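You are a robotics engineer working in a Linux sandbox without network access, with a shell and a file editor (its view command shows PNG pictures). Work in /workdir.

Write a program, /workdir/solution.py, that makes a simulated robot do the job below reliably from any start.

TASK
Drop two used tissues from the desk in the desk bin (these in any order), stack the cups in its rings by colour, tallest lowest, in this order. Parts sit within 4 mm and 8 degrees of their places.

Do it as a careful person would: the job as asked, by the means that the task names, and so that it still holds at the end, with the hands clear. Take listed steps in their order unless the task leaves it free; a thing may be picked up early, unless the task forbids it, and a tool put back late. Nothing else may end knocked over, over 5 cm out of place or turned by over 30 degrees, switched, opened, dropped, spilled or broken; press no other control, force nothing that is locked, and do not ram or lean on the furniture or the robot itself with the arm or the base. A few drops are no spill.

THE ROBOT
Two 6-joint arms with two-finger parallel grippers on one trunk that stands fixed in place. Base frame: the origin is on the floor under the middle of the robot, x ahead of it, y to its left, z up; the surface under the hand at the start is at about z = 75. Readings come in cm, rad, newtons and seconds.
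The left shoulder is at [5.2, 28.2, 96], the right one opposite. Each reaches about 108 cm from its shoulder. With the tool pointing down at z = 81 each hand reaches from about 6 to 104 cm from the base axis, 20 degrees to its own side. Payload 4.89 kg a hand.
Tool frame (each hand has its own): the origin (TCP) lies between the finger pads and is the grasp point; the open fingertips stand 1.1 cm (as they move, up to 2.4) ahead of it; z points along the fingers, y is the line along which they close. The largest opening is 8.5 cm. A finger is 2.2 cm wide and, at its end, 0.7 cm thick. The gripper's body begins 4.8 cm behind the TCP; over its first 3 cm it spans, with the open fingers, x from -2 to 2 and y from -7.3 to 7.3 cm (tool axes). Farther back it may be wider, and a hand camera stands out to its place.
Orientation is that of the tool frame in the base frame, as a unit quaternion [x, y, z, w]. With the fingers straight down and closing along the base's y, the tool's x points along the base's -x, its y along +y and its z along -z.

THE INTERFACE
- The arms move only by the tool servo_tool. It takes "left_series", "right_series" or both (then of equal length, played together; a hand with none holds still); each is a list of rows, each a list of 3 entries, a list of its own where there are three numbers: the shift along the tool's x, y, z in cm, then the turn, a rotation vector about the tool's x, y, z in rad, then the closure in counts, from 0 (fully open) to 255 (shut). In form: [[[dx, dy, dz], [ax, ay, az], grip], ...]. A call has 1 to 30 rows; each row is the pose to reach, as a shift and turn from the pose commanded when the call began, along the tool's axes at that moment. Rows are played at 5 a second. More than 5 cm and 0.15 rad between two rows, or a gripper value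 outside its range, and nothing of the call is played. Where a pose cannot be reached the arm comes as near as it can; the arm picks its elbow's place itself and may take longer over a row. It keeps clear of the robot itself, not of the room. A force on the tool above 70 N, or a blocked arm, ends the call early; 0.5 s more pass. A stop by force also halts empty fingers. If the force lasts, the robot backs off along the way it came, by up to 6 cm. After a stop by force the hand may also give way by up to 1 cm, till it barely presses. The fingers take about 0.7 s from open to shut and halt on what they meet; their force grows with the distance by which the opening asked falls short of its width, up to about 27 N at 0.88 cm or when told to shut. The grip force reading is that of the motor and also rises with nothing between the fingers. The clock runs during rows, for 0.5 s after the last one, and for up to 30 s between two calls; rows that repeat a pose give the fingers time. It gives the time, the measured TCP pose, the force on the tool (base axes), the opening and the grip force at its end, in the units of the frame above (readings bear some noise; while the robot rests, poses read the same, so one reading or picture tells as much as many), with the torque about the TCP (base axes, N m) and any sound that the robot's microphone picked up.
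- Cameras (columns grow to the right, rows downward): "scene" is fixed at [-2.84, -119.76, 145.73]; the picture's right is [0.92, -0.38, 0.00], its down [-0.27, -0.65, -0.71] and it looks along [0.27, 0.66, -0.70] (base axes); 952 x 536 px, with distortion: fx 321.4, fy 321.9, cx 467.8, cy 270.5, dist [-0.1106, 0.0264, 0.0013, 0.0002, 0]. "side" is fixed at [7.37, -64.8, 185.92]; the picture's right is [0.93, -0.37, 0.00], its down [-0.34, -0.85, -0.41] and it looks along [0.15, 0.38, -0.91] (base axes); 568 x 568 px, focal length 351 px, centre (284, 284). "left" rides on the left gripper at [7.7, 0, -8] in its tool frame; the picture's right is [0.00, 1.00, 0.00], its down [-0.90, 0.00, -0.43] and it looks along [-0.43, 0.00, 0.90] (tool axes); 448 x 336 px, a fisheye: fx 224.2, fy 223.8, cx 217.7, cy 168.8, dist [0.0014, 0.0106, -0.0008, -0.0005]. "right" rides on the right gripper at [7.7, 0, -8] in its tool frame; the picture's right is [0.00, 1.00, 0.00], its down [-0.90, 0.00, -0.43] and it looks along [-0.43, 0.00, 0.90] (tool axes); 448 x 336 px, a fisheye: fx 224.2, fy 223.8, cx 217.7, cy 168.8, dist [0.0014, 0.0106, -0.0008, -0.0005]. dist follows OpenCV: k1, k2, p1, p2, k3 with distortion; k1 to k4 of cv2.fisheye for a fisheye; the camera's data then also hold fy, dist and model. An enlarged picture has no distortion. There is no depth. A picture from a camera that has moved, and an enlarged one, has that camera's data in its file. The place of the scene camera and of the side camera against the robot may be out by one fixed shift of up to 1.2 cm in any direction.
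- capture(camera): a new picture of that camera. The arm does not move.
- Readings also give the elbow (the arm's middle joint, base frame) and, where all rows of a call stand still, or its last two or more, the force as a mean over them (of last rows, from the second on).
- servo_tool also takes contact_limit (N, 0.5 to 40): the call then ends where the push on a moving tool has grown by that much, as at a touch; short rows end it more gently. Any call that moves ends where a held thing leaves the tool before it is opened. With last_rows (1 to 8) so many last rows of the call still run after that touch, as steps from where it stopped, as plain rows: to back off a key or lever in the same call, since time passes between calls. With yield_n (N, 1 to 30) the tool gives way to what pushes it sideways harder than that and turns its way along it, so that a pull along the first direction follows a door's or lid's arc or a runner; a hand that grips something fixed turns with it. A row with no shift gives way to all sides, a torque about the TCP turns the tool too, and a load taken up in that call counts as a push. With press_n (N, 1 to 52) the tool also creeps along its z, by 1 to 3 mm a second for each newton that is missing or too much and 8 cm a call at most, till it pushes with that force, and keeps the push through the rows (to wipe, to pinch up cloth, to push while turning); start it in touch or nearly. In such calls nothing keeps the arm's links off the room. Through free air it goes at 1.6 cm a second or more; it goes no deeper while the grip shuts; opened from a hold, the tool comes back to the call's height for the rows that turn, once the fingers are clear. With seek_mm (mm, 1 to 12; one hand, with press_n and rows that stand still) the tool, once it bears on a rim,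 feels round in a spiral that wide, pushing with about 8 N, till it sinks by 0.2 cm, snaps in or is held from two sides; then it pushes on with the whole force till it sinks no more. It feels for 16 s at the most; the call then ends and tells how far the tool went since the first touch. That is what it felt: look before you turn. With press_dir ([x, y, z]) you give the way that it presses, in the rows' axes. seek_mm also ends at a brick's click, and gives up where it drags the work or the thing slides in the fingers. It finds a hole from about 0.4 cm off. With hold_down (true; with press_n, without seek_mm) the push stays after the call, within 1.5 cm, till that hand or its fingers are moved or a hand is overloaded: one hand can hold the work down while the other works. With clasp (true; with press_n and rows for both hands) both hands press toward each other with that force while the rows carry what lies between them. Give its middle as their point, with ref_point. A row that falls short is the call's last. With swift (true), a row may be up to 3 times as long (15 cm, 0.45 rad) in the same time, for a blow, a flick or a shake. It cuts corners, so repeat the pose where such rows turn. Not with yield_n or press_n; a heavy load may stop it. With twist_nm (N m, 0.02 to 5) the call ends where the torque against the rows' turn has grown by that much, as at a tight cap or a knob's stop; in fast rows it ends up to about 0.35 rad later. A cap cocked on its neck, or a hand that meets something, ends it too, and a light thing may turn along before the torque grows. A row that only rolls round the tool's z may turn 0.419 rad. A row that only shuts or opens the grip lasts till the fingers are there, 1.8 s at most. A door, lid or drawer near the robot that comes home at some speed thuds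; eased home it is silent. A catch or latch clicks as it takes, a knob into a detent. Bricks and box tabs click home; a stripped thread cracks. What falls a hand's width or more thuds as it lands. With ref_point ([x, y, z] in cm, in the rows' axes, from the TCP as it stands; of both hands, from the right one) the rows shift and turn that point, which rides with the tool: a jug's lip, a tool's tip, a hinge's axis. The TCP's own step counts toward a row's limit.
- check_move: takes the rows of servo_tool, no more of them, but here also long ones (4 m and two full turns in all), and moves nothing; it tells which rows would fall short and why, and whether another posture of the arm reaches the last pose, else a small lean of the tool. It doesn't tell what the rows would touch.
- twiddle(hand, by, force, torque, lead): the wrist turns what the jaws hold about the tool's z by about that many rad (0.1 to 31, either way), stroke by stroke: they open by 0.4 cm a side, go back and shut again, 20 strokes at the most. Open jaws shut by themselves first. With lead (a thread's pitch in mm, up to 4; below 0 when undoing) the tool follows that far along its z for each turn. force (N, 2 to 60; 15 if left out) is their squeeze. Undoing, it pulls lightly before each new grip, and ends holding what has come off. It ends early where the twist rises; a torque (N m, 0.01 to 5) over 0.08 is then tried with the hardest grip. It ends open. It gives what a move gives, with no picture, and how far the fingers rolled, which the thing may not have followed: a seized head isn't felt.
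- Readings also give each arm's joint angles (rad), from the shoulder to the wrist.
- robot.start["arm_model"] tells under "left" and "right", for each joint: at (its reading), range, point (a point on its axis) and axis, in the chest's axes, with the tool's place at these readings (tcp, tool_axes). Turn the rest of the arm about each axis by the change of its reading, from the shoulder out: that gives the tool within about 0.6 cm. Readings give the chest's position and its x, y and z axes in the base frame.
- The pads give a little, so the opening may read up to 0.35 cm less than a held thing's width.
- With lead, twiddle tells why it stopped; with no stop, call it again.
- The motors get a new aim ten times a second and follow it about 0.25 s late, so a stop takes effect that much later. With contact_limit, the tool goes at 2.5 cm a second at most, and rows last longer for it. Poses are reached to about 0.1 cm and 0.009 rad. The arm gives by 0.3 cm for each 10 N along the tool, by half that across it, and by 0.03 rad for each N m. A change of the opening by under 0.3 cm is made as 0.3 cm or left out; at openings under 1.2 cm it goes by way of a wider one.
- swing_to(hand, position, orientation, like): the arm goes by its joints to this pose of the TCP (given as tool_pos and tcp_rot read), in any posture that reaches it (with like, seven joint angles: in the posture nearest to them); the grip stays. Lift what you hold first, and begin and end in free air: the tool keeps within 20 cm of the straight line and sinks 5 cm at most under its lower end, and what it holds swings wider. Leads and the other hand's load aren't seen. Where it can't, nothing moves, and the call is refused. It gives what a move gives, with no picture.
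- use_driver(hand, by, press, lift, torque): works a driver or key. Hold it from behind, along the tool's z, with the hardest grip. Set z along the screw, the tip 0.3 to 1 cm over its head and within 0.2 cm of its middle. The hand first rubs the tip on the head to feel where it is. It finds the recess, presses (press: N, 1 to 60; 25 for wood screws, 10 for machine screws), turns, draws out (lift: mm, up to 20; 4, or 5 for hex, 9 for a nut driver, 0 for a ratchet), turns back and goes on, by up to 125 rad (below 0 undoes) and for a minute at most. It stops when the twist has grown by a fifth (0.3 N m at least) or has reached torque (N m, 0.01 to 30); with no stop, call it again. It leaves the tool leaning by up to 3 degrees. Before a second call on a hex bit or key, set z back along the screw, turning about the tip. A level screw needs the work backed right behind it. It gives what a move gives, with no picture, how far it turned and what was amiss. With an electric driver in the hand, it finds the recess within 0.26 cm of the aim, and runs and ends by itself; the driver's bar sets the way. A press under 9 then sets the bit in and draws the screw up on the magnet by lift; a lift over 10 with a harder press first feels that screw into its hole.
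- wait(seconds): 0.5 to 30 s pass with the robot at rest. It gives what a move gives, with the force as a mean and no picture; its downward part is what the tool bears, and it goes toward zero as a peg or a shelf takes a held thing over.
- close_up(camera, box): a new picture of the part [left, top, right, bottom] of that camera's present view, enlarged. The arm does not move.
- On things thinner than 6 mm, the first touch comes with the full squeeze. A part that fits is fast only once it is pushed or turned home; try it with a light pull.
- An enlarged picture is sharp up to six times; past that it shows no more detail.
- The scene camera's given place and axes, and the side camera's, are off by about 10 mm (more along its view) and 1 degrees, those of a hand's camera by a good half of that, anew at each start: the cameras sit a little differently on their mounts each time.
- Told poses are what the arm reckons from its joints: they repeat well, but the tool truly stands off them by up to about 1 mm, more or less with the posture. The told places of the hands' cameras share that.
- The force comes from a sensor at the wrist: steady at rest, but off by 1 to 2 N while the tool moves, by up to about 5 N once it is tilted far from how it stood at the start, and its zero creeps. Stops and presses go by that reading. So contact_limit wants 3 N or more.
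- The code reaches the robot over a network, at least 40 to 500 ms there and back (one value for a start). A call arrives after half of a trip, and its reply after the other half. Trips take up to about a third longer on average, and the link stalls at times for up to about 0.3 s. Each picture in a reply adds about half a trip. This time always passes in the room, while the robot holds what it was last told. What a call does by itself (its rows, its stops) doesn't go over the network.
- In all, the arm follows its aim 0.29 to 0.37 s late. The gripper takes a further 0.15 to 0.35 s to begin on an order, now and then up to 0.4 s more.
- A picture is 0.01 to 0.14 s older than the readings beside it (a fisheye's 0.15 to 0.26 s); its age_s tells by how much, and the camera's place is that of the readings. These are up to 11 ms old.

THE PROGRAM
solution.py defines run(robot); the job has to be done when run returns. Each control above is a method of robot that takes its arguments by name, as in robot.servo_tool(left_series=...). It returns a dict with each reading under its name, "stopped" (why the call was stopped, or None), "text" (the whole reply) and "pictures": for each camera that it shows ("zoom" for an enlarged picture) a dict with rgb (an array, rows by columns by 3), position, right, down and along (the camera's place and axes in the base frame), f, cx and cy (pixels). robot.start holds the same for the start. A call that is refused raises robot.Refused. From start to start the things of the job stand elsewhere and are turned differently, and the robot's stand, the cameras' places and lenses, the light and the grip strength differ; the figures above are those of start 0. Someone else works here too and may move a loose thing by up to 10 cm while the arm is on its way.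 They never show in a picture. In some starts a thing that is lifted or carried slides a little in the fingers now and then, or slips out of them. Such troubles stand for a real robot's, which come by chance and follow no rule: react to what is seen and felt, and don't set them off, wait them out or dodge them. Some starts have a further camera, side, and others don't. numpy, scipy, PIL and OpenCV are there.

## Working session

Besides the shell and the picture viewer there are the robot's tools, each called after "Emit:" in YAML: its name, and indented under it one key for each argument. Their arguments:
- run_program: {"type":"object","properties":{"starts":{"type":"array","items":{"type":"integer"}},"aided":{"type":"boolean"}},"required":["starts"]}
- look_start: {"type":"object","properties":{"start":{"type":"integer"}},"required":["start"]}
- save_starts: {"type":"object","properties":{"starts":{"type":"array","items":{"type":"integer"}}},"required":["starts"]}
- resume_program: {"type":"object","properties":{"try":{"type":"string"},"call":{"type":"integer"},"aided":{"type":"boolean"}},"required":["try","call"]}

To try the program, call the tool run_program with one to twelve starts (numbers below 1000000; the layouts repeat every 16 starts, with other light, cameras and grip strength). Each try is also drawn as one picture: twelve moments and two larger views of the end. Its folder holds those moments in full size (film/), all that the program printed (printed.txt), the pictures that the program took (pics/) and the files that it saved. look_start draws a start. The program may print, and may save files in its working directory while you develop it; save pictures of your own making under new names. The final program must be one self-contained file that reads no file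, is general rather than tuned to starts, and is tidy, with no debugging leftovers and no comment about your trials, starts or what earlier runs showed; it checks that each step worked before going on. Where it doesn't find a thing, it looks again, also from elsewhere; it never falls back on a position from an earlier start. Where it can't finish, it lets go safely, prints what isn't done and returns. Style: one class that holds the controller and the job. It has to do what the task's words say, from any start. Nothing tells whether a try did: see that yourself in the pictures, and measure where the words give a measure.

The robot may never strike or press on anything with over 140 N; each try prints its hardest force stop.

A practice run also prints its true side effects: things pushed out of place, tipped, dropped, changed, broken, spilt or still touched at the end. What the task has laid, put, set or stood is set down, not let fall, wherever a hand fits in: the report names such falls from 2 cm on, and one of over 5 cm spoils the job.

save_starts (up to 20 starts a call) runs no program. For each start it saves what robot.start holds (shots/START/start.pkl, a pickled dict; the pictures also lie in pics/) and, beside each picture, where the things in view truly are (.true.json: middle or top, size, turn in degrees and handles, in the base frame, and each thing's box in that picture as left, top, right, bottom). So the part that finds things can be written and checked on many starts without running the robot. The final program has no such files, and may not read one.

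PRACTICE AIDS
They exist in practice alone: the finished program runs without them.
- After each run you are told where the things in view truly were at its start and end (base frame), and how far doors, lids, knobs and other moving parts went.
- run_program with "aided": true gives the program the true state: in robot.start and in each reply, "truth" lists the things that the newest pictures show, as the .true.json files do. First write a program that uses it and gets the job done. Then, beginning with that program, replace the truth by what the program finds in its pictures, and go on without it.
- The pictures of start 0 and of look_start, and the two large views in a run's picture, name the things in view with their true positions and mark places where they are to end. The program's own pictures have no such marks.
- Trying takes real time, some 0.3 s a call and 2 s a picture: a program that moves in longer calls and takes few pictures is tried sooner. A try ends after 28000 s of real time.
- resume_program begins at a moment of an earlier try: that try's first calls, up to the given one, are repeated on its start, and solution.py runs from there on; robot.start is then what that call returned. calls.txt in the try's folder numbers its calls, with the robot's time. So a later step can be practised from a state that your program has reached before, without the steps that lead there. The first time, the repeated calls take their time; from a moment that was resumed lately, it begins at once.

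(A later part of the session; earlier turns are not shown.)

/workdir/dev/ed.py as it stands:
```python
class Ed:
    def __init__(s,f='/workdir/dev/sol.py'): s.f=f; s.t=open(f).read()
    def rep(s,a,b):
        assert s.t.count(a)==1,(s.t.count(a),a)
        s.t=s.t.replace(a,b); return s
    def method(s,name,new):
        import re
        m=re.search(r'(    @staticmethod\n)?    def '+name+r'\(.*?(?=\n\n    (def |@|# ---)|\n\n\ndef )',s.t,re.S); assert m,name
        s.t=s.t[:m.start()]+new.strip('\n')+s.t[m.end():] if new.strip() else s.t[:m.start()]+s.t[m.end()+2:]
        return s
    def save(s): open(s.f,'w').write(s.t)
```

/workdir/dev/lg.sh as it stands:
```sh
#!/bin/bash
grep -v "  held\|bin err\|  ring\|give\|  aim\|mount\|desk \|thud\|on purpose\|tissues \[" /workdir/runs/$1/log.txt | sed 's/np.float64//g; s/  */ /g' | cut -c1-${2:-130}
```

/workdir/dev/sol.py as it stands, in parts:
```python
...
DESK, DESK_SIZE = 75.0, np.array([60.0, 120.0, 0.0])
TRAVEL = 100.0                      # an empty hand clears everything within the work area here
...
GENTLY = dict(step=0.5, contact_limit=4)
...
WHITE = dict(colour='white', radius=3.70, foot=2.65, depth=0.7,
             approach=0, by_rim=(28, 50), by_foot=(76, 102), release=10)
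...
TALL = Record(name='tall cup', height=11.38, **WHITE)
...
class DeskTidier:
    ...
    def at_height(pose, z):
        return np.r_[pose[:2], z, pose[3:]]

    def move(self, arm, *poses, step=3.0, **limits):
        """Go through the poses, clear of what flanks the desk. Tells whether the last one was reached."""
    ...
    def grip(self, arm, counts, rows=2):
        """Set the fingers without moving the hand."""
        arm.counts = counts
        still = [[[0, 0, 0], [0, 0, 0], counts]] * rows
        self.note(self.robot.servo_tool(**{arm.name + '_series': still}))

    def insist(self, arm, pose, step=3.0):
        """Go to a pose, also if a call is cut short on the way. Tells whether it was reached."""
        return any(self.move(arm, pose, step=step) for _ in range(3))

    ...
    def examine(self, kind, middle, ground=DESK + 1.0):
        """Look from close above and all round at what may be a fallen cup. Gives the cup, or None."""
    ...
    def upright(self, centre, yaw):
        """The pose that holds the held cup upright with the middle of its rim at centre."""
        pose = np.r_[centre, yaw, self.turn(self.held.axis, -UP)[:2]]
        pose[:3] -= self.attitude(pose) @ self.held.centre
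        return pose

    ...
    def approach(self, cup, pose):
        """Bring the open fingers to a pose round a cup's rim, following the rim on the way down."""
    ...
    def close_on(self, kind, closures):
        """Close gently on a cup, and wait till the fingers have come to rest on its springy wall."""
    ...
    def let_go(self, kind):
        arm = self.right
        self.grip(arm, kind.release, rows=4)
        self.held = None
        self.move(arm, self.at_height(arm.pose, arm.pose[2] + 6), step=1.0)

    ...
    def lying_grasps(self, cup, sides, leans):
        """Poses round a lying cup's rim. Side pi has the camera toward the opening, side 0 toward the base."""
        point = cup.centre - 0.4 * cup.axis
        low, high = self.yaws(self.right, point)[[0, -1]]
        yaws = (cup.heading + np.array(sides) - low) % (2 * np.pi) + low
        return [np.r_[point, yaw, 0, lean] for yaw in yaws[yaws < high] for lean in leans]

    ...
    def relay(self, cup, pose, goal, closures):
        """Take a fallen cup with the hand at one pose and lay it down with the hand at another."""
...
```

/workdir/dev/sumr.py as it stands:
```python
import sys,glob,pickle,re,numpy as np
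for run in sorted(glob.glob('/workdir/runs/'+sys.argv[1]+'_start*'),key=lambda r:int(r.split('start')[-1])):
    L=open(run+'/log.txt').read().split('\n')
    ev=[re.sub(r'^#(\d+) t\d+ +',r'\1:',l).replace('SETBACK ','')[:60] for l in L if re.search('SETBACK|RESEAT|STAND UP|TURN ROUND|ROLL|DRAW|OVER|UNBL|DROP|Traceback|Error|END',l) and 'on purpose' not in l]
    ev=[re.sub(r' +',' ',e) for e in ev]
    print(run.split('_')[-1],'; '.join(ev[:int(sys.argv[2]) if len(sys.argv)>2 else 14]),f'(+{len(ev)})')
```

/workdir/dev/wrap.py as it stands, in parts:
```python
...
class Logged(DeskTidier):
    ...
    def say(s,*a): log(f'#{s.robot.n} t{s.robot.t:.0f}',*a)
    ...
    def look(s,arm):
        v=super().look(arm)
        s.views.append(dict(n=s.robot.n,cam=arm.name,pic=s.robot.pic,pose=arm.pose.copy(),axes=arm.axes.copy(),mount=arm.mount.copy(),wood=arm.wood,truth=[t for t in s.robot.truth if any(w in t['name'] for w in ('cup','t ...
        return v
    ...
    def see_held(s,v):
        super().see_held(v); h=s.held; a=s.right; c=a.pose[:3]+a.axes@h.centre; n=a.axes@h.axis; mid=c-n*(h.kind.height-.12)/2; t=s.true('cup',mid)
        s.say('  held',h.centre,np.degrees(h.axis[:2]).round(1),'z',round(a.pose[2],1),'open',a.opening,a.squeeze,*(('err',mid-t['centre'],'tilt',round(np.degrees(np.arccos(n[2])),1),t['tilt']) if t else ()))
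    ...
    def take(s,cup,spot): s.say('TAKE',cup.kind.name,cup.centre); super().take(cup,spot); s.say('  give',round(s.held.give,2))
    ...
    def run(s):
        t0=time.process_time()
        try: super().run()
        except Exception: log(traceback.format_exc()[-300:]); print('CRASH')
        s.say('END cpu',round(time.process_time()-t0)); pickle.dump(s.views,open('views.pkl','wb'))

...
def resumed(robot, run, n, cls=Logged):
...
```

```bash
cd /workdir/dev; grep -v "bin err\|mount\|desk \|out of reach\|  ring\|spot" ../runs/039_start52/log.txt | sed 's/np.float64//g; s/  */ /g' | cut -c1-140 | head -40
```

```text
#10 t78 UNBLOCK white
#22 t96 lying [66.09 -0.33 82.47] head 61 tilt 84 0.74 err [0.19 0.07 0.37] 85
#22 t96 STAND UP [ 61.48 -22.95]
#23 t96 TURN ROUND [ 61.48 -22.95]
#24 t96 pose [68.7 4.3 83. ] [61. 0. 0.] gap 1.04
#25 t96 pose [ 63.4 -18. 79.1] [-111. 0. -43.] gap 2.04
#58 t163 lying [ 61.41 -23. 78.21] head 68 tilt 84 0.87 err [ 0.11 -0. 0.11] 85
#58 t163 STAND UP [ 58.98 -48.45]
#59 t163 pose [ 63.4 -18.1 78.7] [-112. 0. -26.] gap 3.02
#67 t184 TAKE tall cup [ 63.7 -18.02 78.83]
#72 t189 give 0.1
 # 73 t 190.4 ['stopped in row 4 (right hand): the held thing left the tool; the commanded pose is now the']
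#77 t198 held [0.45 0.03 1.2 ] [45.5 -3.3] z 97.8 open 6.84 0.3 err [ 0.46 -0.79 -0.46] tilt 9.7 11
#78 t198 pose [ 58.3 -49.5 86.7] [-124. 4. 53.] gap 5.3
#80 t205 held [ 0.44 -0.22 0.4 ] [ 35.4 -16.2] z 93.2 open 6.87 1.3 err [ 1.44 -0.83 0.12] tilt 18.2 14
#84 t216 SETBACK the tall cup slipped out of the fingers
#105 t252 lying [ 59.75 -36.3 77.7 ] head 3 tilt 82 0.84 err [-0.25 -0.1 0.1 ] 83
#113 t269 lying [ 71.65 -38.98 78.21] head 359 tilt 84 0.79 err [ 0.35 -0.08 0.11] 85
#113 t269 STAND UP [ 60.48 -21.95]
#113 t269 TURN ROUND [ 60.48 -21.95]
#114 t269 pose [ 76.9 -39.1 78.7] [-1. 0. 0.] gap 5.74
#115 t269 pose [ 63.3 -17.5 79.1] [-123. 0. -43.] gap 2.07
 # 118 t 281.8 ['stopped in row 10 (right hand): the force on the tool passed its limit at 94 N (the readin']
#119 t283 SETBACK the right arm met something
#138 t313 lying [ 59.78 -36.21 77.7 ] head 0 tilt 82 0.83 err [-0.22 -0.01 0.1 ] 83
#146 t330 lying [ 71.64 -39.01 78.21] head 358 tilt 84 0.78 err [ 0.34 -0.11 0.11] 85
#146 t330 STAND UP [ 60.48 -21.95]
#146 t330 TURN ROUND [ 60.48 -21.95]
#147 t330 pose [ 76.9 -39.2 78.7] [-2. 0. 0.] gap 5.74
#148 t330 pose [ 63.3 -17.5 79.1] [-123. 0. -43.] gap 2.07
 # 151 t 343.4 ['stopped in row 10 (right hand): the force on the tool passed its limit at 86 N (the readin']
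#152 t345 SETBACK the right arm met something
#171 t375 lying [ 59.85 -36.26 77.7 ] head 4 tilt 82 0.82 err [-0.15 -0.06 0.1 ] 83
#179 t392 lying [ 71.67 -39.01 78.21] head 358 tilt 84 0.78 err [ 0.37 -0.11 0.11] 85
#179 t392 STAND UP [ 59.98 -21.95]
#179 t392 TURN ROUND [ 59.98 -21.95]
#180 t392 pose [ 76.9 -39.2 78.7] [-2. 0. 0.] gap 5.74
#181 t392 pose [ 62.8 -17.5 79.1] [-123. 0. -43.] gap 2.07
 # 184 t 404.5 ['stopped in row 11 (right hand): the force on the tool passed its limit at 89 N (the readin']
#185 t406 SETBACK the right arm met something
```

```bash
cd /workdir/dev; cat > e.py <<'E'
from ed import Ed
e=Ed()
e.rep("GENTLY = dict(step=0.5, contact_limit=4)\n","GENTLY, WARILY = dict(step=0.5, contact_limit=4), dict(step=1.5, contact_limit=8)\n")
e.rep("return pose[2] >= TRAVEL or self.move(arm, pose, step=1.5)","return pose[2] >= TRAVEL or self.move(arm, pose, **WARILY)")
e.rep("**(dict(step=1.5) if over else GENTLY)","**(WARILY if over else GENTLY)")
e.save()
E
python3 e.py; grep -n "capture\|" ../runs/039_start52/calls.txt | sed -n '98,101p'; cat > ../solution.py <<'E'
import sys; sys.path.insert(0,'/workdir/dev')
from wrap import *
def run(robot):
    J=resumed(robot,'039_start52',58,Logged); J.held=None; arm=J.right; arm.counts=0
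    mid=np.array([61.4,-23.])
    try:
      for depth,lean,clos in [(1.0,-.45,(35,62)),(.4,-.75,(28,50)),(1.0,-.75,(35,62)),(.4,-.45,(35,62)),(1.3,-.45,(40,70)),(1.0,-.75,(28,55))]:
        J.cups=[c for c in J.cups if not c.fallen]
        cup=J.examine(TALL,mid); J.cups.append(cup); mid=cup.middle
        pose=J.lying_grasps(cup,[np.pi],[lean])[0]; pose[:3]=cup.centre-depth*cup.axis
        TALL.by_rim=clos; J.say('TRY',depth,lean,clos)
        J.approach(cup,pose); J.take(cup,None); low=arm.pose.copy(); J.say('   at',J.held.centre,np.degrees(J.held.axis[:2]))
        J.insist(arm,J.at_height(low,98),1.5); hi=arm.pose.copy()
        J.insist(arm,J.upright(arm.pose[:3],arm.pose[3]))
        try:
            J.see_held(J.look(arm)); J.insist(arm,arm.pose+(0,-8,0,0,0,0),2.5); J.insist(arm,arm.pose+(0,8,0,0,0,0),2.5); J.see_held(J.look(arm))
        except RuntimeError as e: J.say(e)
        J.insist(arm,hi); J.insist(arm,low+(0,0,4,0,0,0),1.5); J.move(arm,low+(0,0,.3,0,0,0),**GENTLY); J.let_go(TALL)
    except Exception as e: J.say('EXC',repr(e))
    finally: J.say('END'); pickle.dump(J.views,open('views.pkl','wb'))
E
```

```text
98:98 162.8 s servo_tool
99:99 162.9 s capture
100:100 169.6 s check_move
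101:101 170.7 s servo_tool
```

Emit:
resume_program:
  try: "039_start52"
  call: 98
  aided: true

```text
start 52: the program ran to its end; ended at 317 s after 73 calls; force stops 0; side effects: none; picture: runs/040_start52/film.png
truly, at the start (base frame, cm): used tissue middle [44.0, 44.4, 76.1], its own corners [[38.3, 48.0, 79.3], [38.0, 37.5, 75.2], [51.3, 38.8, 78.4], [51.3, 52.1, 75.0]], 75% lying open; desk bin middle [52.7, 1.0, 79.6], turned -22.0 degrees; used tissue middle [42.9, 26.3, 76.1], its own corners [[34.7, 34.1, 75.0], [38.8, 24.2, 77.0], [49.5, 19.6, 78.5], [47.5, 29.7, 78.3]], 69% lying open; tall used paper cup middle [57.1, -20.6, 80.8], turned 174.0 degrees; short used paper cup middle [41.5, -33.4, 79.8], turned 150.0 degrees; used coffee cup middle [43.9, -21.2, 78.0], turned -69.0 degrees; used coffee cup middle [54.9, -36.7, 78.0], turned -93.0 degrees; used coffee cup middle [44.8, -45.3, 78.0], turned -70.0 degrees; bottle cap middle [80.5, -33.7, 94.0], turned -90.0 degrees; drinking bottle middle [80.5, -33.5, 84.5], turned -90.0 degrees; charging plug middle [61.5, -41.9, 75.4], turned 90.0 degrees; large notebook middle [67.5, 22.1, 75.2], turned -118.0 degrees; large notebook cover middle [68.7, 22.3, 75.5], turned to -0.0 degrees (shut 0.0, open 175.0); second shift key middle [83.9, -9.0, 76.6], slid to -0.0 (shut 0.0, open 0.1); enter key middle [85.6, -9.4, 76.6], slid to -0.0 (shut 0.0, open 0.1); click pad middle [76.8, 2.3, 76.6], slid to -0.0 (shut 0.0, open 0.1)
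truly, at the end (base frame, cm): used tissue middle [44.0, 44.4, 76.1], its own corners [[38.3, 48.0, 79.3], [38.0, 37.5, 75.2], [51.3, 38.8, 78.4], [51.3, 52.1, 75.0]], 75% lying open; desk bin middle [52.7, 1.0, 79.6], turned -22.0 degrees; used tissue middle [42.9, 26.3, 76.1], its own corners [[34.7, 34.1, 75.0], [38.8, 24.2, 77.0], [49.5, 19.6, 78.5], [47.5, 29.7, 78.3]], 69% lying open; tall used paper cup middle [52.5, -30.8, 78.1], turned 97.0 degrees; short used paper cup middle [41.5, -33.4, 79.8], turned 150.0 degrees; used coffee cup middle [43.9, -21.2, 78.0], turned -69.0 degrees; used coffee cup middle [54.9, -36.7, 78.0], turned -93.0 degrees; used coffee cup middle [44.8, -45.3, 78.0], turned -70.0 degrees; bottle cap middle [80.5, -33.7, 94.0], turned -90.0 degrees; drinking bottle middle [80.5, -33.5, 84.5], turned -90.0 degrees; charging plug middle [61.5, -41.9, 75.4], turned 90.0 degrees; sticky note middle [70.0, -64.0, 106.0], turned 180.0 degrees; charging cable middle [77.7, -52.8, 75.9]; sticky note middle [82.0, -64.0, 108.0], turned 180.0 degrees; laptop charger middle [80.0, -61.8, 86.0], turned 180.0 degrees; forward arrow key middle [82.1, -12.0, 76.6], slid to -0.0 (shut 0.0, open 0.1)
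truly, parts that move: large notebook cover turns from 0 (shut) to 175 (open) degrees: -0 at the start, -0 to -0 on the way, -0 at the end; second shift key slides from 0 (shut) to 1 (open) mm: -0 at the start, -0 to -0 on the way, -0 at the end; enter key slides from 0 (shut) to 1 (open) mm: -0 at the start, -0 to -0 on the way, -0 at the end; click pad slides from 0 (shut) to 1 (open) mm: -0 at the start, -0 to -0 on the way, -0 at the end; space key slides from 0 (shut) to 1 (open) mm: -0 at the start, -0 to -0 on the way, -0 at the end; letter n key slides from 0 (shut) to 1 (open) mm: -0 at the start, -0 to -0 on the way, -0 at the end; up arrow key slides from 0 (shut) to 1 (open) mm: -0 at the start, -0 to -0 on the way, -0 at the end; letter h key slides from 0 (shut) to 1 (open) mm: -0 at the start, -0 to -0 on the way, -0 at the end
```

```bash
cd /workdir/dev; grep -v "bin err\|mount\|desk \|out of reach\|  ring\|spot\|TAKE" ../runs/040_start52/log.txt | sed 's/np.float64//g; s/  */ /g' | cut -c1-125 | head -60
```

```text
#8 t174 lying [ 61.4 -23. 78.21] head 67 tilt 84 0.88 err [0.1 0. 0.11] 85
#8 t174 TRY 1.0 -0.45 (35, 62)
#21 t203 give 0.38
#21 t203 at [ 1.05 0.2 -0.6 ] [47.02 -0.51]
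#24 t211 held [ 1.33 0.14 -0.29] [50.6 -1.7] z 96.8 open 6.47 2.0 err [ 0.24 -0.13 0.04] tilt 6.9 4
#27 t215 held [ 1.33 0.14 -0.29] [50.5 -1.8] z 96.8 open 6.53 2.0 err [ 0.23 -0.11 0.05] tilt 7.0 4
#41 t246 lying [ 61.38 -22.84 78.21] head 67 tilt 84 0.89 err [0.18 0.06 0.11] 85
#41 t246 TRY 0.4 -0.75 (28, 50)
#55 t278 give 0.25
#55 t278 at [ 0.29 -0.02 -0.34] [37.7 0.1]
#58 t285 the tall cup slipped out of the fingers
#73 t316 lying None
#73 t316 EXC AttributeError("'NoneType' object has no attribute 'middle'")
#73 t316 END
```

```bash
cd /workdir/dev; cat > e.py <<'E'
from ed import Ed
e=Ed()
e.rep("""# grasp point under the bead; approach, by_rim, by_foot, release: closures of the fingers, in counts.""",
"""# grasp point under the bead. The rest are closures of the fingers in counts: on the way to a cup,
# round a standing, a lying and an upturned one, and to let it go.""")
e.rep("approach=0, by_rim=(28, 50), by_foot=(76, 102), release=10","approach=0, by_rim=(28, 50), by_wall=(35, 62), by_foot=(76, 102), release=10")
e.rep("approach=30, by_rim=(66, 85), by_foot=(92, 116), release=50","approach=30, by_rim=(66, 85), by_wall=(70, 95), by_foot=(92, 116), release=50")
e.rep("self.close_on(kind, kind.by_rim)","self.close_on(kind, kind.by_wall if cup.fallen else kind.by_rim)")
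e.rep("self.relay(cup, pose, goal, kind.by_rim)","self.relay(cup, pose, goal, kind.by_wall)")
e.rep("point = cup.centre - 0.4 * cup.axis","point = cup.centre - 0.8 * cup.axis")
e.rep("{0.25: 1.0}","{0.3: 1.0}")
e.rep("np.arange(0.1, 0.41, 0.02)","np.arange(0.1, 0.51 if cup.fallen else 0.41, 0.02)")
e.rep("arm.counts > WHITE['by_rim'][-1] else 0","arm.counts > WHITE['by_wall'][-1] else 0")
e.save()
E
python3 e.py; cp sol.py sol_041.py; cd ..; cat > solution.py <<'E'
import sys; sys.path.insert(0,'/workdir/dev')
from wrap import *
class Tipper(Logged):
    """lays cups on their sides low over the bare desk, to exercise standing them up"""
    def tidy_tissues(s):
        s.rng=np.random.default_rng(int(abs(s.robot.start['left_tool_pos'][0]*100+s.robot.start['right_tool_pos'][1]*1000))); s.done=set(); return super().tidy_tissues()
    def set_down(s,centre,ring=None):
        key=ring and (ring.colour,len(ring.rims))
        if ring and key not in s.done and key not in (('brown',2),('brown',1)):
            s.done.add(key); arm=s.right; kind=s.held.kind; xy=s.spare+s.rng.normal(0,1.5,2)
            s.move(arm,s.at_height(arm.pose,100.),step=2); s.insist(arm,np.r_[xy,100,s.rng.uniform(-2,1),0,.9*s.rng.choice([-1,1])]); s.move(arm,s.at_height(arm.pose,DESK+kind.height*.62+kind.foot+.3),**WARILY)
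            s.say('DROP',kind.name,arm.pose[:3]); s.grip(arm,0,rows=5); s.held=None; raise RuntimeError('dropped on purpose')
        return super().set_down(centre,ring)
def run(robot): Tipper(robot).run()
E
```

```text
(no output)
```

Emit:
run_program:
  starts: [57,58,59,60,61]
  aided: true

```text
start 57: the program ran to its end; ended at 1100 s after 517 calls; force stops 0; side effects: coffee cup is still touched; picture: runs/041_start57/film.png
truly, at the start (base frame, cm): used tissue middle [37.9, 31.3, 76.1], its own corners [[29.7, 39.1, 75.0], [33.8, 29.2, 77.0], [44.5, 24.6, 78.5], [42.5, 34.7, 78.3]], 69% lying open; desk bin middle [44.5, 5.3, 79.8], turned 23.0 degrees; used tissue middle [39.0, 49.4, 76.1], its own corners [[33.3, 53.0, 79.3], [32.9, 42.5, 75.2], [46.3, 43.8, 78.4], [46.3, 57.1, 75.0]], 75% lying open; tall used paper cup middle [46.6, -16.7, 80.8], turned 10.0 degrees; short used paper cup middle [30.9, -30.9, 79.8], turned 77.0 degrees; used coffee cup middle [36.6, -15.5, 78.0], turned -106.0 degrees; used coffee cup middle [47.7, -26.7, 78.0], turned -106.0 degrees; used coffee cup middle [40.3, -41.1, 78.0], turned -87.0 degrees; large notebook cover middle [57.4, 29.1, 75.5], turned to -0.0 degrees (shut 0.0, open 175.0); bottle cap middle [75.5, -28.7, 94.0], turned -90.0 degrees; earbud case lid middle [76.4, 28.0, 77.1], turned to -0.0 degrees (shut 0.0, open 105.0); ctrl key middle [76.8, 20.2, 76.6], slid to -0.0 (shut 0.0, open 0.1); wet wipe middle [77.8, 46.1, 80.4], its own corners [[71.5, 41.7, 80.3], [70.7, 48.7, 80.7], [84.2, 50.1, 80.7], [84.9, 43.1, 80.3]], 36% lying open
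truly, at the end (base frame, cm): used tissue middle [38.9, 2.4, 77.9], its own corners [[30.8, 8.4, 76.3], [34.9, -1.7, 79.3], [40.8, -1.3, 78.9], [44.8, 3.7, 78.3]], 41% lying open; desk bin middle [44.5, 5.3, 79.8], turned 23.0 degrees; used tissue middle [40.5, 5.1, 79.1], its own corners [[34.9, 8.1, 80.0], [37.1, 2.4, 83.4], [47.6, 4.4, 82.2], [45.8, 11.9, 76.4]], 40% lying open; tall used paper cup middle [52.7, 14.1, 81.8], turned -143.0 degrees; short used paper cup middle [52.7, 14.1, 85.3], turned -75.0 degrees; used coffee cup middle [57.4, -13.9, 78.2], turned 167.0 degrees; used coffee cup middle [47.7, -26.7, 78.0], turned -106.0 degrees; used coffee cup middle [40.3, -41.1, 78.0], turned -87.0 degrees; drinking bottle middle [75.5, -28.5, 84.5], turned -90.0 degrees; charging plug middle [56.5, -36.9, 75.4], turned 90.0 degrees; second shift key middle [78.9, -4.0, 76.6], slid to -0.0 (shut 0.0, open 0.1); click pad middle [71.8, 7.4, 76.6], slid to -0.0 (shut 0.0, open 0.1); bottle cap middle [75.5, -28.7, 94.0], turned -90.0 degrees; space key middle [76.9, 7.5, 76.6], slid to -0.0 (shut 0.0, open 0.1); laptop middle [78.3, 6.8, 75.9], turned -89.0 degrees; charging cable middle [72.7, -47.8, 75.9]
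truly, parts that move: large notebook cover turns from 0 (shut) to 175 (open) degrees: -0 at the start, -0 to -0 on the way, -0 at the end; earbud case lid turns from 0 (shut) to 105 (open) degrees: -0 at the start, -0 to -0 on the way, -0 at the end; ctrl key slides from 0 (shut) to 1 (open) mm: -0 at the start, -0 to -0 on the way, -0 at the end; small notebook cover turns from 0 (shut) to 175 (open) degrees: -0 at the start, -0 to -0 on the way, -0 at the end; click pad slides from 0 (shut) to 1 (open) mm: -0 at the start, -0 to -0 on the way, -0 at the end; space key slides from 0 (shut) to 1 (open) mm: -0 at the start, -0 to -0 on the way, -0 at the end; second shift key slides from 0 (shut) to 1 (open) mm: -0 at the start, -0 to -0 on the way, -0 at the end; fn key slides from 0 (shut) to 1 (open) mm: -0 at the start, -0 to -0 on the way, -0 at the end
CRASH

start 58: the program ran to its end; ended at 911 s after 496 calls; force stops 0; side effects: none; picture: runs/041_start58/film.png
truly, at the start (base frame, cm): used tissue middle [39.0, 49.4, 76.1], its own corners [[33.3, 53.0, 79.3], [33.0, 42.5, 75.2], [46.3, 43.8, 78.4], [46.3, 57.1, 75.0]], 75% lying open; desk bin middle [43.4, 5.1, 79.8], turned -174.0 degrees; used tissue middle [37.9, 31.3, 76.1], its own corners [[29.7, 39.1, 75.0], [33.8, 29.2, 77.0], [44.5, 24.6, 78.5], [42.5, 34.7, 78.3]], 69% lying open; tall used paper cup middle [51.4, -16.6, 80.8], turned 45.0 degrees; short used paper cup middle [33.0, -28.5, 79.8], turned 92.0 degrees; used coffee cup middle [38.1, -12.8, 78.0], turned -87.0 degrees; used coffee cup middle [52.1, -29.8, 78.0], turned -87.0 degrees; used coffee cup middle [44.0, -39.8, 78.0], turned -60.0 degrees; bottle cap middle [75.5, -28.7, 94.0], turned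 -90.0 degrees; large notebook cover middle [62.5, 25.4, 75.5], turned to -0.0 degrees (shut 0.0, open 175.0); earbud case lid middle [76.4, 28.0, 77.1], turned to -0.0 degrees (shut 0.0, open 105.0); earbud case middle [76.5, 28.0, 75.7], turned -78.0 degrees; ctrl key middle [76.8, 20.1, 76.6], slid to -0.0 (shut 0.0, open 0.1); wet wipe middle [77.8, 46.1, 80.4], its own corners [[71.5, 41.7, 80.3], [70.8, 48.7, 80.7], [84.2, 50.1, 80.7], [84.9, 43.1, 80.3]], 36% lying open; drinking bottle middle [75.5, -28.5, 84.5], turned -90.0 degrees; fn key middle [76.8, 18.1, 76.6], slid to -0.0 (shut 0.0, open 0.1)
truly, at the end (base frame, cm): used tissue middle [46.5, 3.6, 77.3], its own corners [[37.7, 8.8, 76.4], [42.2, 2.5, 76.7], [49.7, -1.9, 77.8], [50.9, 5.0, 77.3]], 46% lying open; desk bin middle [43.4, 5.1, 79.8], turned -174.0 degrees; used tissue middle [48.0, 7.0, 78.6], its own corners [[42.4, 6.7, 80.7], [45.0, 0.8, 78.7], [54.6, 5.7, 82.1], [53.8, 13.7, 76.5]], 44% lying open; tall used paper cup middle [32.9, -1.3, 81.6], turned 112.0 degrees; short used paper cup middle [32.9, -1.3, 85.3], turned 0.0 degrees; used coffee cup middle [32.0, 9.0, 79.0], turned -158.0 degrees; used coffee cup middle [32.0, 9.0, 81.2], turned -45.0 degrees; used coffee cup middle [32.0, 9.0, 83.4], turned 0.0 degrees
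truly, parts that move: large notebook cover turns from 0 (shut) to 175 (open) degrees: -0 at the start, -0 to -0 on the way, -0 at the end; earbud case lid turns from 0 (shut) to 105 (open) degrees: -0 at the start, -0 to -0 on the way, -0 at the end; ctrl key slides from 0 (shut) to 1 (open) mm: -0 at the start, -0 to -0 on the way, -0 at the end; fn key slides from 0 (shut) to 1 (open) mm: -0 at the start, -0 to -0 on the way, -0 at the end; lock key slides from 0 (shut) to 1 (open) mm: -0 at the start, -0 to -0 on the way, -0 at the end; shift key slides from 0 (shut) to 1 (open) mm: -0 at the start, -0 to -0 on the way, -0 at the end; click pad slides from 0 (shut) to 1 (open) mm: -0 at the start, -0 to -0 on the way, -0 at the end; small notebook cover turns from 0 (shut) to 175 (open) degrees: -0 at the start, -0 to -0 on the way, -0 at the end
Done.

start 59: the program ran to its end; ended at 1100 s after 601 calls; force stops 0; side effects: none; picture: runs/041_start59/film.png
truly, at the start (base frame, cm): used tissue middle [49.0, 39.4, 76.1], its own corners [[43.3, 43.0, 79.3], [43.0, 32.5, 75.2], [56.3, 33.8, 78.4], [56.3, 47.1, 75.0]], 75% lying open; desk bin middle [48.5, 0.3, 79.6], turned -92.0 degrees; used tissue middle [47.6, 22.3, 76.7], its own corners [[39.4, 29.7, 75.0], [43.0, 20.9, 77.2], [53.2, 15.5, 78.1], [51.9, 25.0, 78.3]], 61% lying open; tall used paper cup middle [62.6, -23.8, 80.8], turned -161.0 degrees; short used paper cup middle [42.2, -40.4, 79.8], turned -174.0 degrees; used coffee cup middle [45.3, -29.0, 78.0], turned -112.0 degrees; used coffee cup middle [57.2, -37.5, 78.0], turned -107.0 degrees; used coffee cup middle [53.9, -52.6, 78.0], turned -108.0 degrees; large notebook middle [72.5, 17.1, 75.2], turned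 -118.0 degrees; large notebook cover middle [73.7, 17.3, 75.5], turned to -0.0 degrees (shut 0.0, open 175.0); earbud case lid middle [86.4, 18.0, 77.1], turned to -0.0 degrees (shut 0.0, open 105.0); wet wipe middle [87.8, 36.1, 80.4], its own corners [[81.5, 31.7, 80.3], [80.8, 38.7, 80.7], [94.2, 40.1, 80.7], [94.9, 33.1, 80.3]], 36% lying open; earbud case middle [86.5, 18.0, 75.7], turned -78.0 degrees; ctrl key middle [86.8, 10.1, 76.6], slid to -0.0 (shut 0.0, open 0.1); wipes lid middle [87.2, 42.0, 82.5], turned to 170.0 degrees (shut 0.0, open 150.0); wet wipes pack middle [87.8, 36.1, 78.5], turned -84.0 degrees
truly, at the end (base frame, cm): used tissue middle [49.1, 3.5, 77.4], its own corners [[51.4, 10.7, 76.4], [47.4, 6.5, 77.6], [46.1, -1.2, 79.7], [51.9, 0.1, 77.4]], 34% lying open; desk bin middle [48.5, 0.3, 79.6], turned -92.0 degrees; used tissue middle [47.8, 7.5, 78.7], its own corners [[42.3, 9.6, 80.2], [43.7, 1.6, 77.3], [52.8, 5.0, 83.0], [54.8, 12.3, 76.9]], 43% lying open; tall used paper cup middle [52.9, -11.1, 81.6], turned 165.0 degrees; short used paper cup middle [52.9, -11.1, 85.1], turned 75.0 degrees; used coffee cup middle [42.9, -10.6, 81.0], turned -9.0 degrees; used coffee cup middle [42.9, -10.6, 78.8], turned -166.0 degrees; used coffee cup middle [42.9, -10.6, 83.6], turned -60.0 degrees; click pad middle [81.8, -2.7, 76.6], slid to -0.0 (shut 0.0, open 0.1); large notebook cover middle [73.7, 17.3, 75.5], turned to -0.0 degrees (shut 0.0, open 175.0); charging plug middle [66.5, -46.9, 75.4], turned 90.0 degrees
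truly, parts that move: large notebook cover turns from 0 (shut) to 175 (open) degrees: -0 at the start, -0 to -0 on the way, -0 at the end; earbud case lid turns from 0 (shut) to 105 (open) degrees: -0 at the start, -0 to -0 on the way, -0 at the end; ctrl key slides from 0 (shut) to 1 (open) mm: -0 at the start, -0 to -0 on the way, -0 at the end; wipes lid turns from 0 (shut) to 150 (open) degrees: 170 at the start, 170 to 170 on the way, 170 at the end; small notebook cover turns from 0 (shut) to 175 (open) degrees: -0 at the start, -0 to -0 on the way, -0 at the end; fn key slides from 0 (shut) to 1 (open) mm: -0 at the start, -0 to -0 on the way, -0 at the end; click pad slides from 0 (shut) to 1 (open) mm: -0 at the start, -0 to -0 on the way, -0 at the end; alt key slides from 0 (shut) to 1 (open) mm: -0 at the start, -0 to -0 on the way, -0 at the end
CRASH

start 60: the program ran to its end; ended at 1102 s after 577 calls; force stops 0; side effects: none; picture: runs/041_start60/film.png
truly, at the start (base frame, cm): used tissue middle [39.0, 49.4, 76.1], its own corners [[33.3, 53.0, 79.3], [33.0, 42.5, 75.2], [46.3, 43.8, 78.4], [46.3, 57.1, 75.0]], 75% lying open; desk bin middle [37.4, 4.2, 79.6], turned 101.0 degrees; used tissue middle [37.9, 31.3, 76.1], its own corners [[29.7, 39.1, 75.0], [33.8, 29.2, 77.0], [44.5, 24.6, 78.5], [42.5, 34.7, 78.3]], 69% lying open; tall used paper cup middle [47.8, -19.1, 80.8], turned -100.0 degrees; short used paper cup middle [30.8, -27.6, 79.8], turned -108.0 degrees; used coffee cup middle [36.3, -18.0, 78.0], turned -89.0 degrees; used coffee cup middle [52.0, -29.4, 78.0], turned -67.0 degrees; used coffee cup middle [43.2, -37.9, 78.0], turned -90.0 degrees; bottle cap middle [75.5, -28.7, 94.0],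 turned -90.0 degrees; drinking bottle middle [75.5, -28.5, 84.5], turned -90.0 degrees; large notebook middle [62.5, 27.1, 75.2], turned -118.0 degrees; large notebook cover middle [63.7, 27.3, 75.5], turned to -0.0 degrees (shut 0.0, open 175.0); sticky note middle [65.0, -59.0, 106.0], turned 180.0 degrees; charging plug middle [56.5, -36.9, 75.4], turned 90.0 degrees; sticky note middle [77.0, -59.0, 108.0], turned 180.0 degrees; earbud case lid middle [76.4, 28.0, 77.1], turned to -0.0 degrees (shut 0.0, open 105.0)
truly, at the end (base frame, cm): used tissue middle [37.0, -2.9, 77.3], its own corners [[28.0, 1.7, 76.2], [33.1, -2.9, 77.4], [40.2, -8.8, 79.3], [42.1, -2.0, 77.1]], 44% lying open; desk bin middle [37.4, 4.2, 79.6], turned 101.0 degrees; used tissue middle [38.0, 1.1, 78.1], its own corners [[33.2, 4.2, 80.9], [34.4, -5.7, 78.7], [44.6, -2.2, 80.9], [44.9, 7.4, 76.2]], 54% lying open; tall used paper cup middle [30.5, 13.9, 81.6], turned 99.0 degrees; short used paper cup middle [30.5, 13.9, 85.2], turned 167.0 degrees; used coffee cup middle [40.2, 15.9, 78.8], turned 110.0 degrees; used coffee cup middle [40.2, 15.9, 81.0], turned -2.0 degrees; used coffee cup middle [43.2, -37.9, 78.0], turned -90.0 degrees; charging plug middle [56.6, -36.8, 75.4], turned 90.0 degrees; sticky note middle [65.0, -59.0, 106.0], turned 180.0 degrees; bottle cap middle [75.5, -28.7, 94.0], turned -90.0 degrees; drinking bottle middle [75.5, -28.5, 84.5], turned -90.0 degrees; sponge middle [62.0, -68.0, 86.6]; laptop charger middle [75.0, -56.8, 86.0], turned 180.0 degrees; charging cable middle [72.7, -47.8, 75.9]; sticky note middle [77.0, -59.0, 108.0], turned 180.0 degrees
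truly, parts that move: large notebook cover turns from 0 (shut) to 175 (open) degrees: -0 at the start, -0 to -0 on the way, -0 at the end; earbud case lid turns from 0 (shut) to 105 (open) degrees: -0 at the start, -0 to -0 on the way, -0 at the end; wipes lid turns from 0 (shut) to 150 (open) degrees: 170 at the start, 170 to 170 on the way, 170 at the end; small notebook cover turns from 0 (shut) to 175 (open) degrees: -0 at the start, -0 to -0 on the way, -0 at the end; ctrl key slides from 0 (shut) to 1 (open) mm: -0 at the start, -0 to -0 on the way, -0 at the end; fn key slides from 0 (shut) to 1 (open) mm: -0 at the start, -0 to -0 on the way, -0 at the end; click pad slides from 0 (shut) to 1 (open) mm: -0 at the start, -0 to -0 on the way, -0 at the end; back arrow key slides from 0 (shut) to 1 (open) mm: -0 at the start, -0 to -0 on the way, -0 at the end
CRASH

start 61: the program ran to its end; ended at 1102 s after 584 calls; force stops 0; side effects: none; picture: runs/041_start61/film.png
truly, at the start (base frame, cm): used tissue middle [37.9, 36.3, 76.1], its own corners [[29.7, 44.1, 75.0], [33.8, 34.2, 77.0], [44.5, 29.6, 78.5], [42.5, 39.7, 78.3]], 69% lying open; desk bin middle [48.7, 12.9, 79.9], turned 13.0 degrees; used tissue middle [39.0, 54.4, 76.1], its own corners [[33.3, 58.0, 79.3], [33.0, 47.5, 75.2], [46.3, 48.8, 78.4], [46.3, 62.1, 75.0]], 75% lying open; tall used paper cup middle [47.5, -8.0, 80.8], turned 76.0 degrees; short used paper cup middle [36.2, -23.7, 79.8], turned 169.0 degrees; used coffee cup middle [35.6, -8.7, 78.0], turned -85.0 degrees; used coffee cup middle [51.7, -23.7, 78.0], turned -67.0 degrees; used coffee cup middle [40.9, -34.5, 78.0], turned -79.0 degrees; wipes lid middle [77.2, 57.0, 82.5],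 turned to 170.0 degrees (shut 0.0, open 150.0); wet wipe middle [77.8, 51.1, 80.4], its own corners [[71.5, 46.7, 80.3], [70.8, 53.7, 80.7], [84.2, 55.1, 80.7], [84.9, 48.1, 80.3]], 36% lying open; bottle cap middle [75.5, -23.7, 94.0], turned -90.0 degrees; large notebook cover middle [63.0, 31.7, 75.7], turned to 1.1 degrees (shut 0.0, open 175.0); wet wipes pack middle [77.8, 51.1, 78.5], turned -84.0 degrees; small notebook cover middle [76.3, 48.3, 75.4], turned to -0.0 degrees (shut 0.0, open 175.0); earbud case lid middle [76.4, 33.0, 77.1], turned to -0.0 degrees (shut 0.0, open 105.0)
truly, at the end (base frame, cm): used tissue middle [43.6, 11.4, 77.2], its own corners [[33.9, 15.2, 76.2], [39.8, 9.6, 76.5], [50.7, 8.7, 80.0], [48.4, 13.8, 78.0]], 51% lying open; desk bin middle [48.7, 12.9, 79.9], turned 13.0 degrees; used tissue middle [44.6, 14.1, 78.7], its own corners [[38.1, 13.2, 79.1], [40.9, 7.8, 78.2], [50.8, 13.9, 82.3], [49.8, 20.6, 76.5]], 43% lying open; tall used paper cup middle [58.3, 20.2, 81.9], turned 71.0 degrees; short used paper cup middle [58.3, 20.2, 85.6], turned -19.0 degrees; used coffee cup middle [60.8, 10.5, 79.2], turned 85.0 degrees; used coffee cup middle [60.7, 10.5, 81.6], turned -23.0 degrees; used coffee cup middle [40.9, -34.5, 78.0], turned -79.0 degrees; sticky note middle [65.0, -54.0, 106.0], turned 180.0 degrees; bottle cap middle [75.5, -23.7, 94.0], turned -90.0 degrees
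truly, parts that move: wipes lid turns from 0 (shut) to 150 (open) degrees: 170 at the start, 170 to 170 on the way, 170 at the end; large notebook cover turns from 0 (shut) to 175 (open) degrees: 1.1 at the start, 1 to 1.1 on the way, 1.1 at the end; small notebook cover turns from 0 (shut) to 175 (open) degrees: -0 at the start, -0 to -0 on the way, -0 at the end; earbud case lid turns from 0 (shut) to 105 (open) degrees: -0 at the start, -0 to -0 on the way, -0 at the end; click pad slides from 0 (shut) to 1 (open) mm: -0 at the start, -0 to -0 on the way, -0 at the end; ctrl key slides from 0 (shut) to 1 (open) mm: -0 at the start, -0 to -0 on the way, -0 at the end; space key slides from 0 (shut) to 1 (open) mm: -0 at the start, -0 to -0 on the way, -0 at the end; second shift key slides from 0 (shut) to 1 (open) mm: -0 at the start, -0 to -0 on the way, -0 at the end
CRASH
```

```bash
cd /workdir/dev; python3 sumr.py 041 30
```

```text
start57 91:DROP tall cup [ 58.9 -23.01 85.03]; 112:STAND UP [ 53.08 -43. ]; 164:STAND UP [ 57.08 -14. ]; 164:TURN ROUND [ 57.08 -14. ]; 199:STAND UP [ 53.08 -44. ]; 271:the short cup is no longer where it was; 300:DROP short cup [ 58.14 -16.96 84.33]; 321:STAND UP [ 53.08 -43.5 ]; 321:TURN ROUND [ 53.08 -43.5 ]; 356:STAND UP [ 56.58 -14. ]; 437:DROP coffee cup [ 56.43 -14.88 81.24]; 458:STAND UP [ 53.08 -43.5 ]; 458:TURN ROUND [ 53.08 -43.5 ]; 494:STAND UP [ 57.08 -14. ];  if s.t>s.start.get('t',0)+1100: raise KeyError('practice; KeyError: 'practice time is up'; 518:END cpu 95 (+17)
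start58 91:DROP tall cup [ 53.42 -46.51 84.99]; 112:STAND UP [ 56. -15.51]; 112:TURN ROUND [ 56. -15.51]; 147:STAND UP [ 53.5 -45.01]; 233:DROP short cup [ 53.86 -12.57 83.83]; 254:STAND UP [ 39. -27.51]; 340:DROP coffee cup [ 56.27 -15.09 85.68]; 442:RESEAT brown [-0. -0.04 0.27]; 465:RESEAT brown [-0.01 -0.06 0.34]; 496:END cpu 67 (+10)
start59 81:the tall cup is no longer where it was; 111:DROP tall cup [ 69.03 -41.1 87.95]; 132:STAND UP [ 65.03 -22.99]; 132:TURN ROUND [ 65.03 -22.99]; 167:STAND UP [ 68.53 -43.49]; 211:the tall cup does not go down into its place; 278:DROP short cup [ 65.41 -24.16 83.85]; 300:STAND UP [ 68.53 -43.49]; 374:RESEAT white [0.01 0.13 0.44]; 401:RESEAT white [0.07 0.02 0.49]; 444:DROP coffee cup [ 63.65 -23.12 81.23]; 465:STAND UP [ 68.53 -43.99]; 591:RESEAT brown [-0.04 0.01 0.37];  if s.t>s.start.get('t',0)+1100: raise KeyError('practice; KeyError: 'practice time is up'; 602:END cpu 86 (+16)
start60 92:DROP tall cup [59.24 -3.54 85.01]; 114:STAND UP [ 53. -44.01]; 209:DROP short cup [ 60.5 -14.93 83.89]; 230:STAND UP [ 54. -43.01]; 230:TURN ROUND [ 54. -43.01]; 265:STAND UP [ 57.5 -16.51]; 329:RESEAT white [-0.01 0.13 0.36]; 353:RESEAT white [0.04 0.18 0.49]; 405:DROP coffee cup [ 57.16 -14.75 81.22]; 426:STAND UP [ 39.5 -22.51]; 454:the right arm met something; 512:the coffee cup slipped out of the fingers; 550:RESEAT brown [0.16 0. 0.19];  if s.t>s.start.get('t',0)+1100: raise KeyError('practice; KeyError: 'practice time is up'; 578:END cpu 77 (+16)
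start61 91:DROP tall cup [ 52.06 -40.73 84.96]; 112:STAND UP [56. -8.98]; 162:STAND UP [ 52.5 -39.48]; 162:TURN ROUND [ 52.5 -39.48]; 162:ROLL FREE; 188:STAND UP [ 52.5 -39.48]; 270:DROP short cup [58.03 -8.54 83.85]; 291:STAND UP [ 39. -21.48]; 291:TURN ROUND [ 39. -21.48]; 328:STAND UP [55.5 -8.48]; 396:RESEAT white [-0.13 0.07 0.31]; 422:RESEAT white [-0.04 -0.02 0.54]; 468:DROP coffee cup [56.41 -8.59 81.24]; 489:STAND UP [ 39. -13.48];  if s.t>s.start.get('t',0)+1100: raise KeyError('practice; KeyError: 'practice time is up'; 585:END cpu 100 (+17)
```

```bash
cd /workdir/dev; p(){ grep -v "bin err\|mount\|desk \|  ring\|spot\|give" ../runs/041_start$1/log.txt | awk -F'[# ]+' -v a=$2 -v b=$3 '($2>=a && $2<=b)' | sed 's/np.float64//g; s/  */ /g' | cut -c1-135; echo; }; p 57 112 164; p 61 112 162; p 59 167 240; p 60 426 512
```

```text
#112 t234 lying [ 59.37 -23.66 78.21] head 297 tilt 84 0.88 err [-0.03 -0.06 0.11] 85
#112 t234 STAND UP [ 53.08 -43. ]
#113 t234 pose [ 61.6 -28. 78.7] [117. 0. -26.] gap 5.49
#121 t261 TAKE tall cup [ 62.02 -28.55 78.03]
 # 128 t 275.8 ['right hand out of reach, approached as far as the arm can: row 14 (row 14: the arm would m']
 # 129 t 276.9 ['right hand out of reach, approached as far as the arm can: row 1 (row 1: the arm would mee']
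#131 t278 held [ 0.24 0.09 -0.73] [26.3 5.2] z 97.3 open 6.49 1.9 err [ 1.51 -1.98 0.89] tilt 33.0 1
#132 t278 pose [ 53.1 -43.1 85.6] [82. -5. 27.] gap 4.2
#134 t284 held [ 0.2 0.11 -0.75] [25.7 5. ] z 88.1 open 6.49 1.3 err [-0.02 -2.61 -0.56] tilt 1.3 32
#137 t289 held [ 0.76 0.17 -0.09] [51.4 2.7] z 85.6 open 6.49 1.9 err [0.2 0.04 0.21] tilt 36.9 33
#140 t294 held [ 0.24 0.18 -0.72] [27. 6.6] z 88.1 open 6.49 2.1 err [ 0.14 -2.42 0.99] tilt 35.2 5
#143 t300 held [ 0.19 0.12 -0.73] [25.1 5.1] z 85.6 open 6.49 1.4 err [-0.1 -2.62 -0.53] tilt 2.9 32
#164 t340 lying [ 53.6 -45.24 78.21] head 272 tilt 84 0.88 err [-0. 0.06 0.11] 85
#164 t340 STAND UP [ 57.08 -14. ]
#164 t340 TURN ROUND [ 57.08 -14. ]

#112 t218 lying [ 51.89 -40.43 78.21] head 164 tilt 84 0.91 err [ 0.19 -0.03 -0.09] 87
#112 t218 STAND UP [56. -8.98]
#113 t218 pose [ 47.2 -39.1 78.7] [-16. 0. -26.] gap 0.53
#121 t240 TAKE tall cup [ 46.4 -38.87 78.61]
#129 t254 held [ 0.19 0.17 -0.57] [28.2 2.6] z 97.1 open 6.53 1.8 err [-2.47 0.58 0.43] tilt 30.5 1
#130 t254 pose [55.9 -9.1 85.8] [-10. -3. 30.] gap 6.05
#132 t259 held [ 0.11 0.09 -0.6 ] [26.9 4.1] z 88.2 open 6.53 1.5 err [-2.46 0.19 -0.93] tilt 1.9 32
#135 t264 held [ 0.35 0.11 -1.3 ] [20.1 12.8] z 85.8 open 6.53 1.3 err [-3.14 -0.56 -0.13] tilt 11.4 33
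#138 t269 held [ 0.34 0.13 -1.29] [20.3 13. ] z 87.6 open 6.53 1.4 err [-3.09 -0.41 -0.65] tilt 0.3 42
#141 t273 held [ 0.34 0.14 -1.31] [20.1 13.6] z 85.1 open 6.53 2.0 err [-3.09 -0.4 -0.69] tilt 1.0 42
#162 t309 lying [ 55.88 -14.93 78.21] head 194 tilt 84 0.83 err [0.08 0.07 0.11] 85
#162 t309 STAND UP [ 52.5 -39.48]
#162 t309 TURN ROUND [ 52.5 -39.48]
#162 t309 ROLL FREE

#167 t331 lying [ 65.07 -23.23 78.21] head 218 tilt 84 0.85 err [-0.03 -0.23 0.11] 85
#167 t331 STAND UP [ 68.53 -43.49]
#168 t331 pose [ 61.2 -26.2 78.7] [ 38. 0. -26.] gap 1.48
#176 t356 TAKE tall cup [ 60.71 -26.92 78.86]
#184 t371 held [ 0.11 -0.28 -0.31] [30.6 -8.1] z 97.0 open 6.52 1.6 err [-2.06 -1.32 0.07] tilt 21.7 12
#185 t371 pose [ 68.3 -43.3 86. ] [30. 9. 32.] gap 4.26
#187 t376 held [ 0.29 -0.15 -0.17] [44.4 -1.2] z 88.4 open 6.52 1.7 err [-0.61 -0.49 -0.43] tilt 19.3 27
#190 t381 held [ 0.21 -0.19 -0.36] [37.7 -2.6] z 86.1 open 6.52 1.8 err [-1.43 -0.79 -0.16] tilt 9.7 8
#193 t386 held [ 0.35 -0.14 -0.22] [45.4 -0.2] z 88.4 open 6.52 1.6 err [-0.44 -0.48 -0.26] tilt 11.4 18
 # 195 t 390.7 ['stopped in row 6 (right hand): the force on the tool changed by as much as was asked; the ']
#197 t392 held [ 0.54 -0. 0.06] [49.8 4.6] z 86.4 open 6.52 1.7 err [ 0.06 -0.59 -0.12] tilt 9.6 6
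#200 t396 held [0.54 0.04 0.06] [49.7 5.5] z 88.9 open 6.52 1.3 err [-0.02 -0.61 -0.12] tilt 4.3 5
#202 t399 held [0.53 0.05 0.06] [49.6 6. ] z 89.4 open 6.52 1.4 err [ 0.04 -0.61 -0.09] tilt 2.3 5
#204 t402 held [0.52 0.06 0.05] [49.4 6.5] z 90.0 open 6.52 1.5 err [ 0.02 -0.7 -0.08] tilt 2.2 5
#206 t404 held [0.53 0.08 0.07] [49.5 6.7] z 90.2 open 6.52 1.3 err [ 0.06 -0.64 -0.08] tilt 2.4 6
 # 208 t 408.3 ['stopped in row 4 (right hand): the force on the tool changed by as much as was asked; the ']
#210 t409 held [0.52 0.06 0.06] [49.5 6.5] z 89.9 open 6.52 1.9 err [ 0. -0.67 -0.11] tilt 2.0 7
#211 t412 SETBACK the tall cup does not go down into its place
#212 t412 pose [ 68.7 -43.2 86. ] [70. -8. 60.] gap 4.15
#214 t415 held [ 0.39 0.03 -0.11] [43.7 4.6] z 87.8 open 6.52 1.4 err [-0.08 -1.12 -0. ] tilt 15.0 12
#216 t418 held [ 0.3 -0.21 -0.26] [39.5 -6.3] z 88.8 open 6.52 1.7 err [-0.94 -1.17 0.19] tilt 20.6 7
#219 t424 held [ 0.35 -0.2 -0.34] [39.1 -6.3] z 86.0 open 6.52 1.7 err [-0.77 -1.25 -0.34] tilt 0.7 16
#234 t449 pose [ 70.4 -41.2 85.5] [-2. 0. 0.] gap 8.99

#426 t829 lying [ 56.76 -14.73 77.7 ] head 48 tilt 82 0.83 err [-0.24 -0.03 0.1 ] 83
#426 t829 STAND UP [ 39.5 -22.51]
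#427 t829 pose [ 58.2 -13.2 78. ] [-132. 0. -26.] gap 2.97
#436 t857 TAKE coffee cup [ 59.06 -12.46 78.09]
#444 t871 held [ 0.85 -0.12 0. ] [51.4 -2.4] z 97.3 open 5.4 1.9 err [-0.14 -0.07 0.41] tilt 9.2 3
#447 t871 pose [ 39.8 -22.3 80.1] [27. 3. 64.] gap 2.11
 # 449 t 880.9 ['stopped in row 9 (right hand): the held thing left the tool; the commanded pose is now the']
#451 t882 held [-1.34 0.12 0.43] [56.4 0.3] z 82.4 open 5.33 0.1 err [-0.13 0.4 0.17] tilt 35.9 14
 # 452 t 885.8 ['the right wrist leant on something, up to 69 N']
 # 453 t 886.6 ['the right wrist leant on something, up to 71 N', 'stopped in row 1 (right hand): the arm was blocked (hand on somethin
 # 454 t 887.5 ['the right wrist leant on something, up to 6 N']
#454 t888 SETBACK the right arm met something
 # 455 t 889.9 ['the right wrist leant on something, up to 13 N']
 # 456 t 892.2 ['the right wrist leant on something, up to 14 N']
#467 t910 pose [ 41.9 -22.2 81.2] [-3. 0. 0.] gap 5.23
#475 t927 TAKE coffee cup [ 41.81 -22.15 81.07]
#480 t933 held [0.06 0.04 0.11] [0.2 0.6] z 81.2 open 5.59 1.7 err [-0.19 0. 0.19] tilt 0.5 0
#481 t933 pose [40.2 16. 81.9] [-47. -1. 0.] gap 0.23
#484 t942 held [0.05 0.04 0.12] [0.7 0.3] z 89.8 open 5.59 1.4 err [ 0.02 -0. 0.15] tilt 0.8 0
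#484 t942 aim [ 0.04 -0.06]
#487 t948 held [0.09 0.05 0.08] [1.1 0.1] z 81.9 open 5.59 1.5 err [0.04 0.05 0.15] tilt 0.7 0
#495 t961 pose [ 51.9 -29.4 81.3] [1. 0. 0.] gap 4.53
#503 t978 TAKE coffee cup [ 51.91 -29.34 81.06]
#508 t984 held [0.05 0.03 0.1 ] [-0. 0.6] z 81.2 open 5.62 1.5 err [-0.08 0.02 0.19] tilt 0.5 0
#509 t984 pose [40.3 16.1 83.9] [62. -1. -0.] gap 1.22
 # 510 t 987.2 ['stopped in row 10 (right hand): the held thing left the tool; the commanded pose is now th']
#512 t988 SETBACK the coffee cup slipped out of the fingers
```

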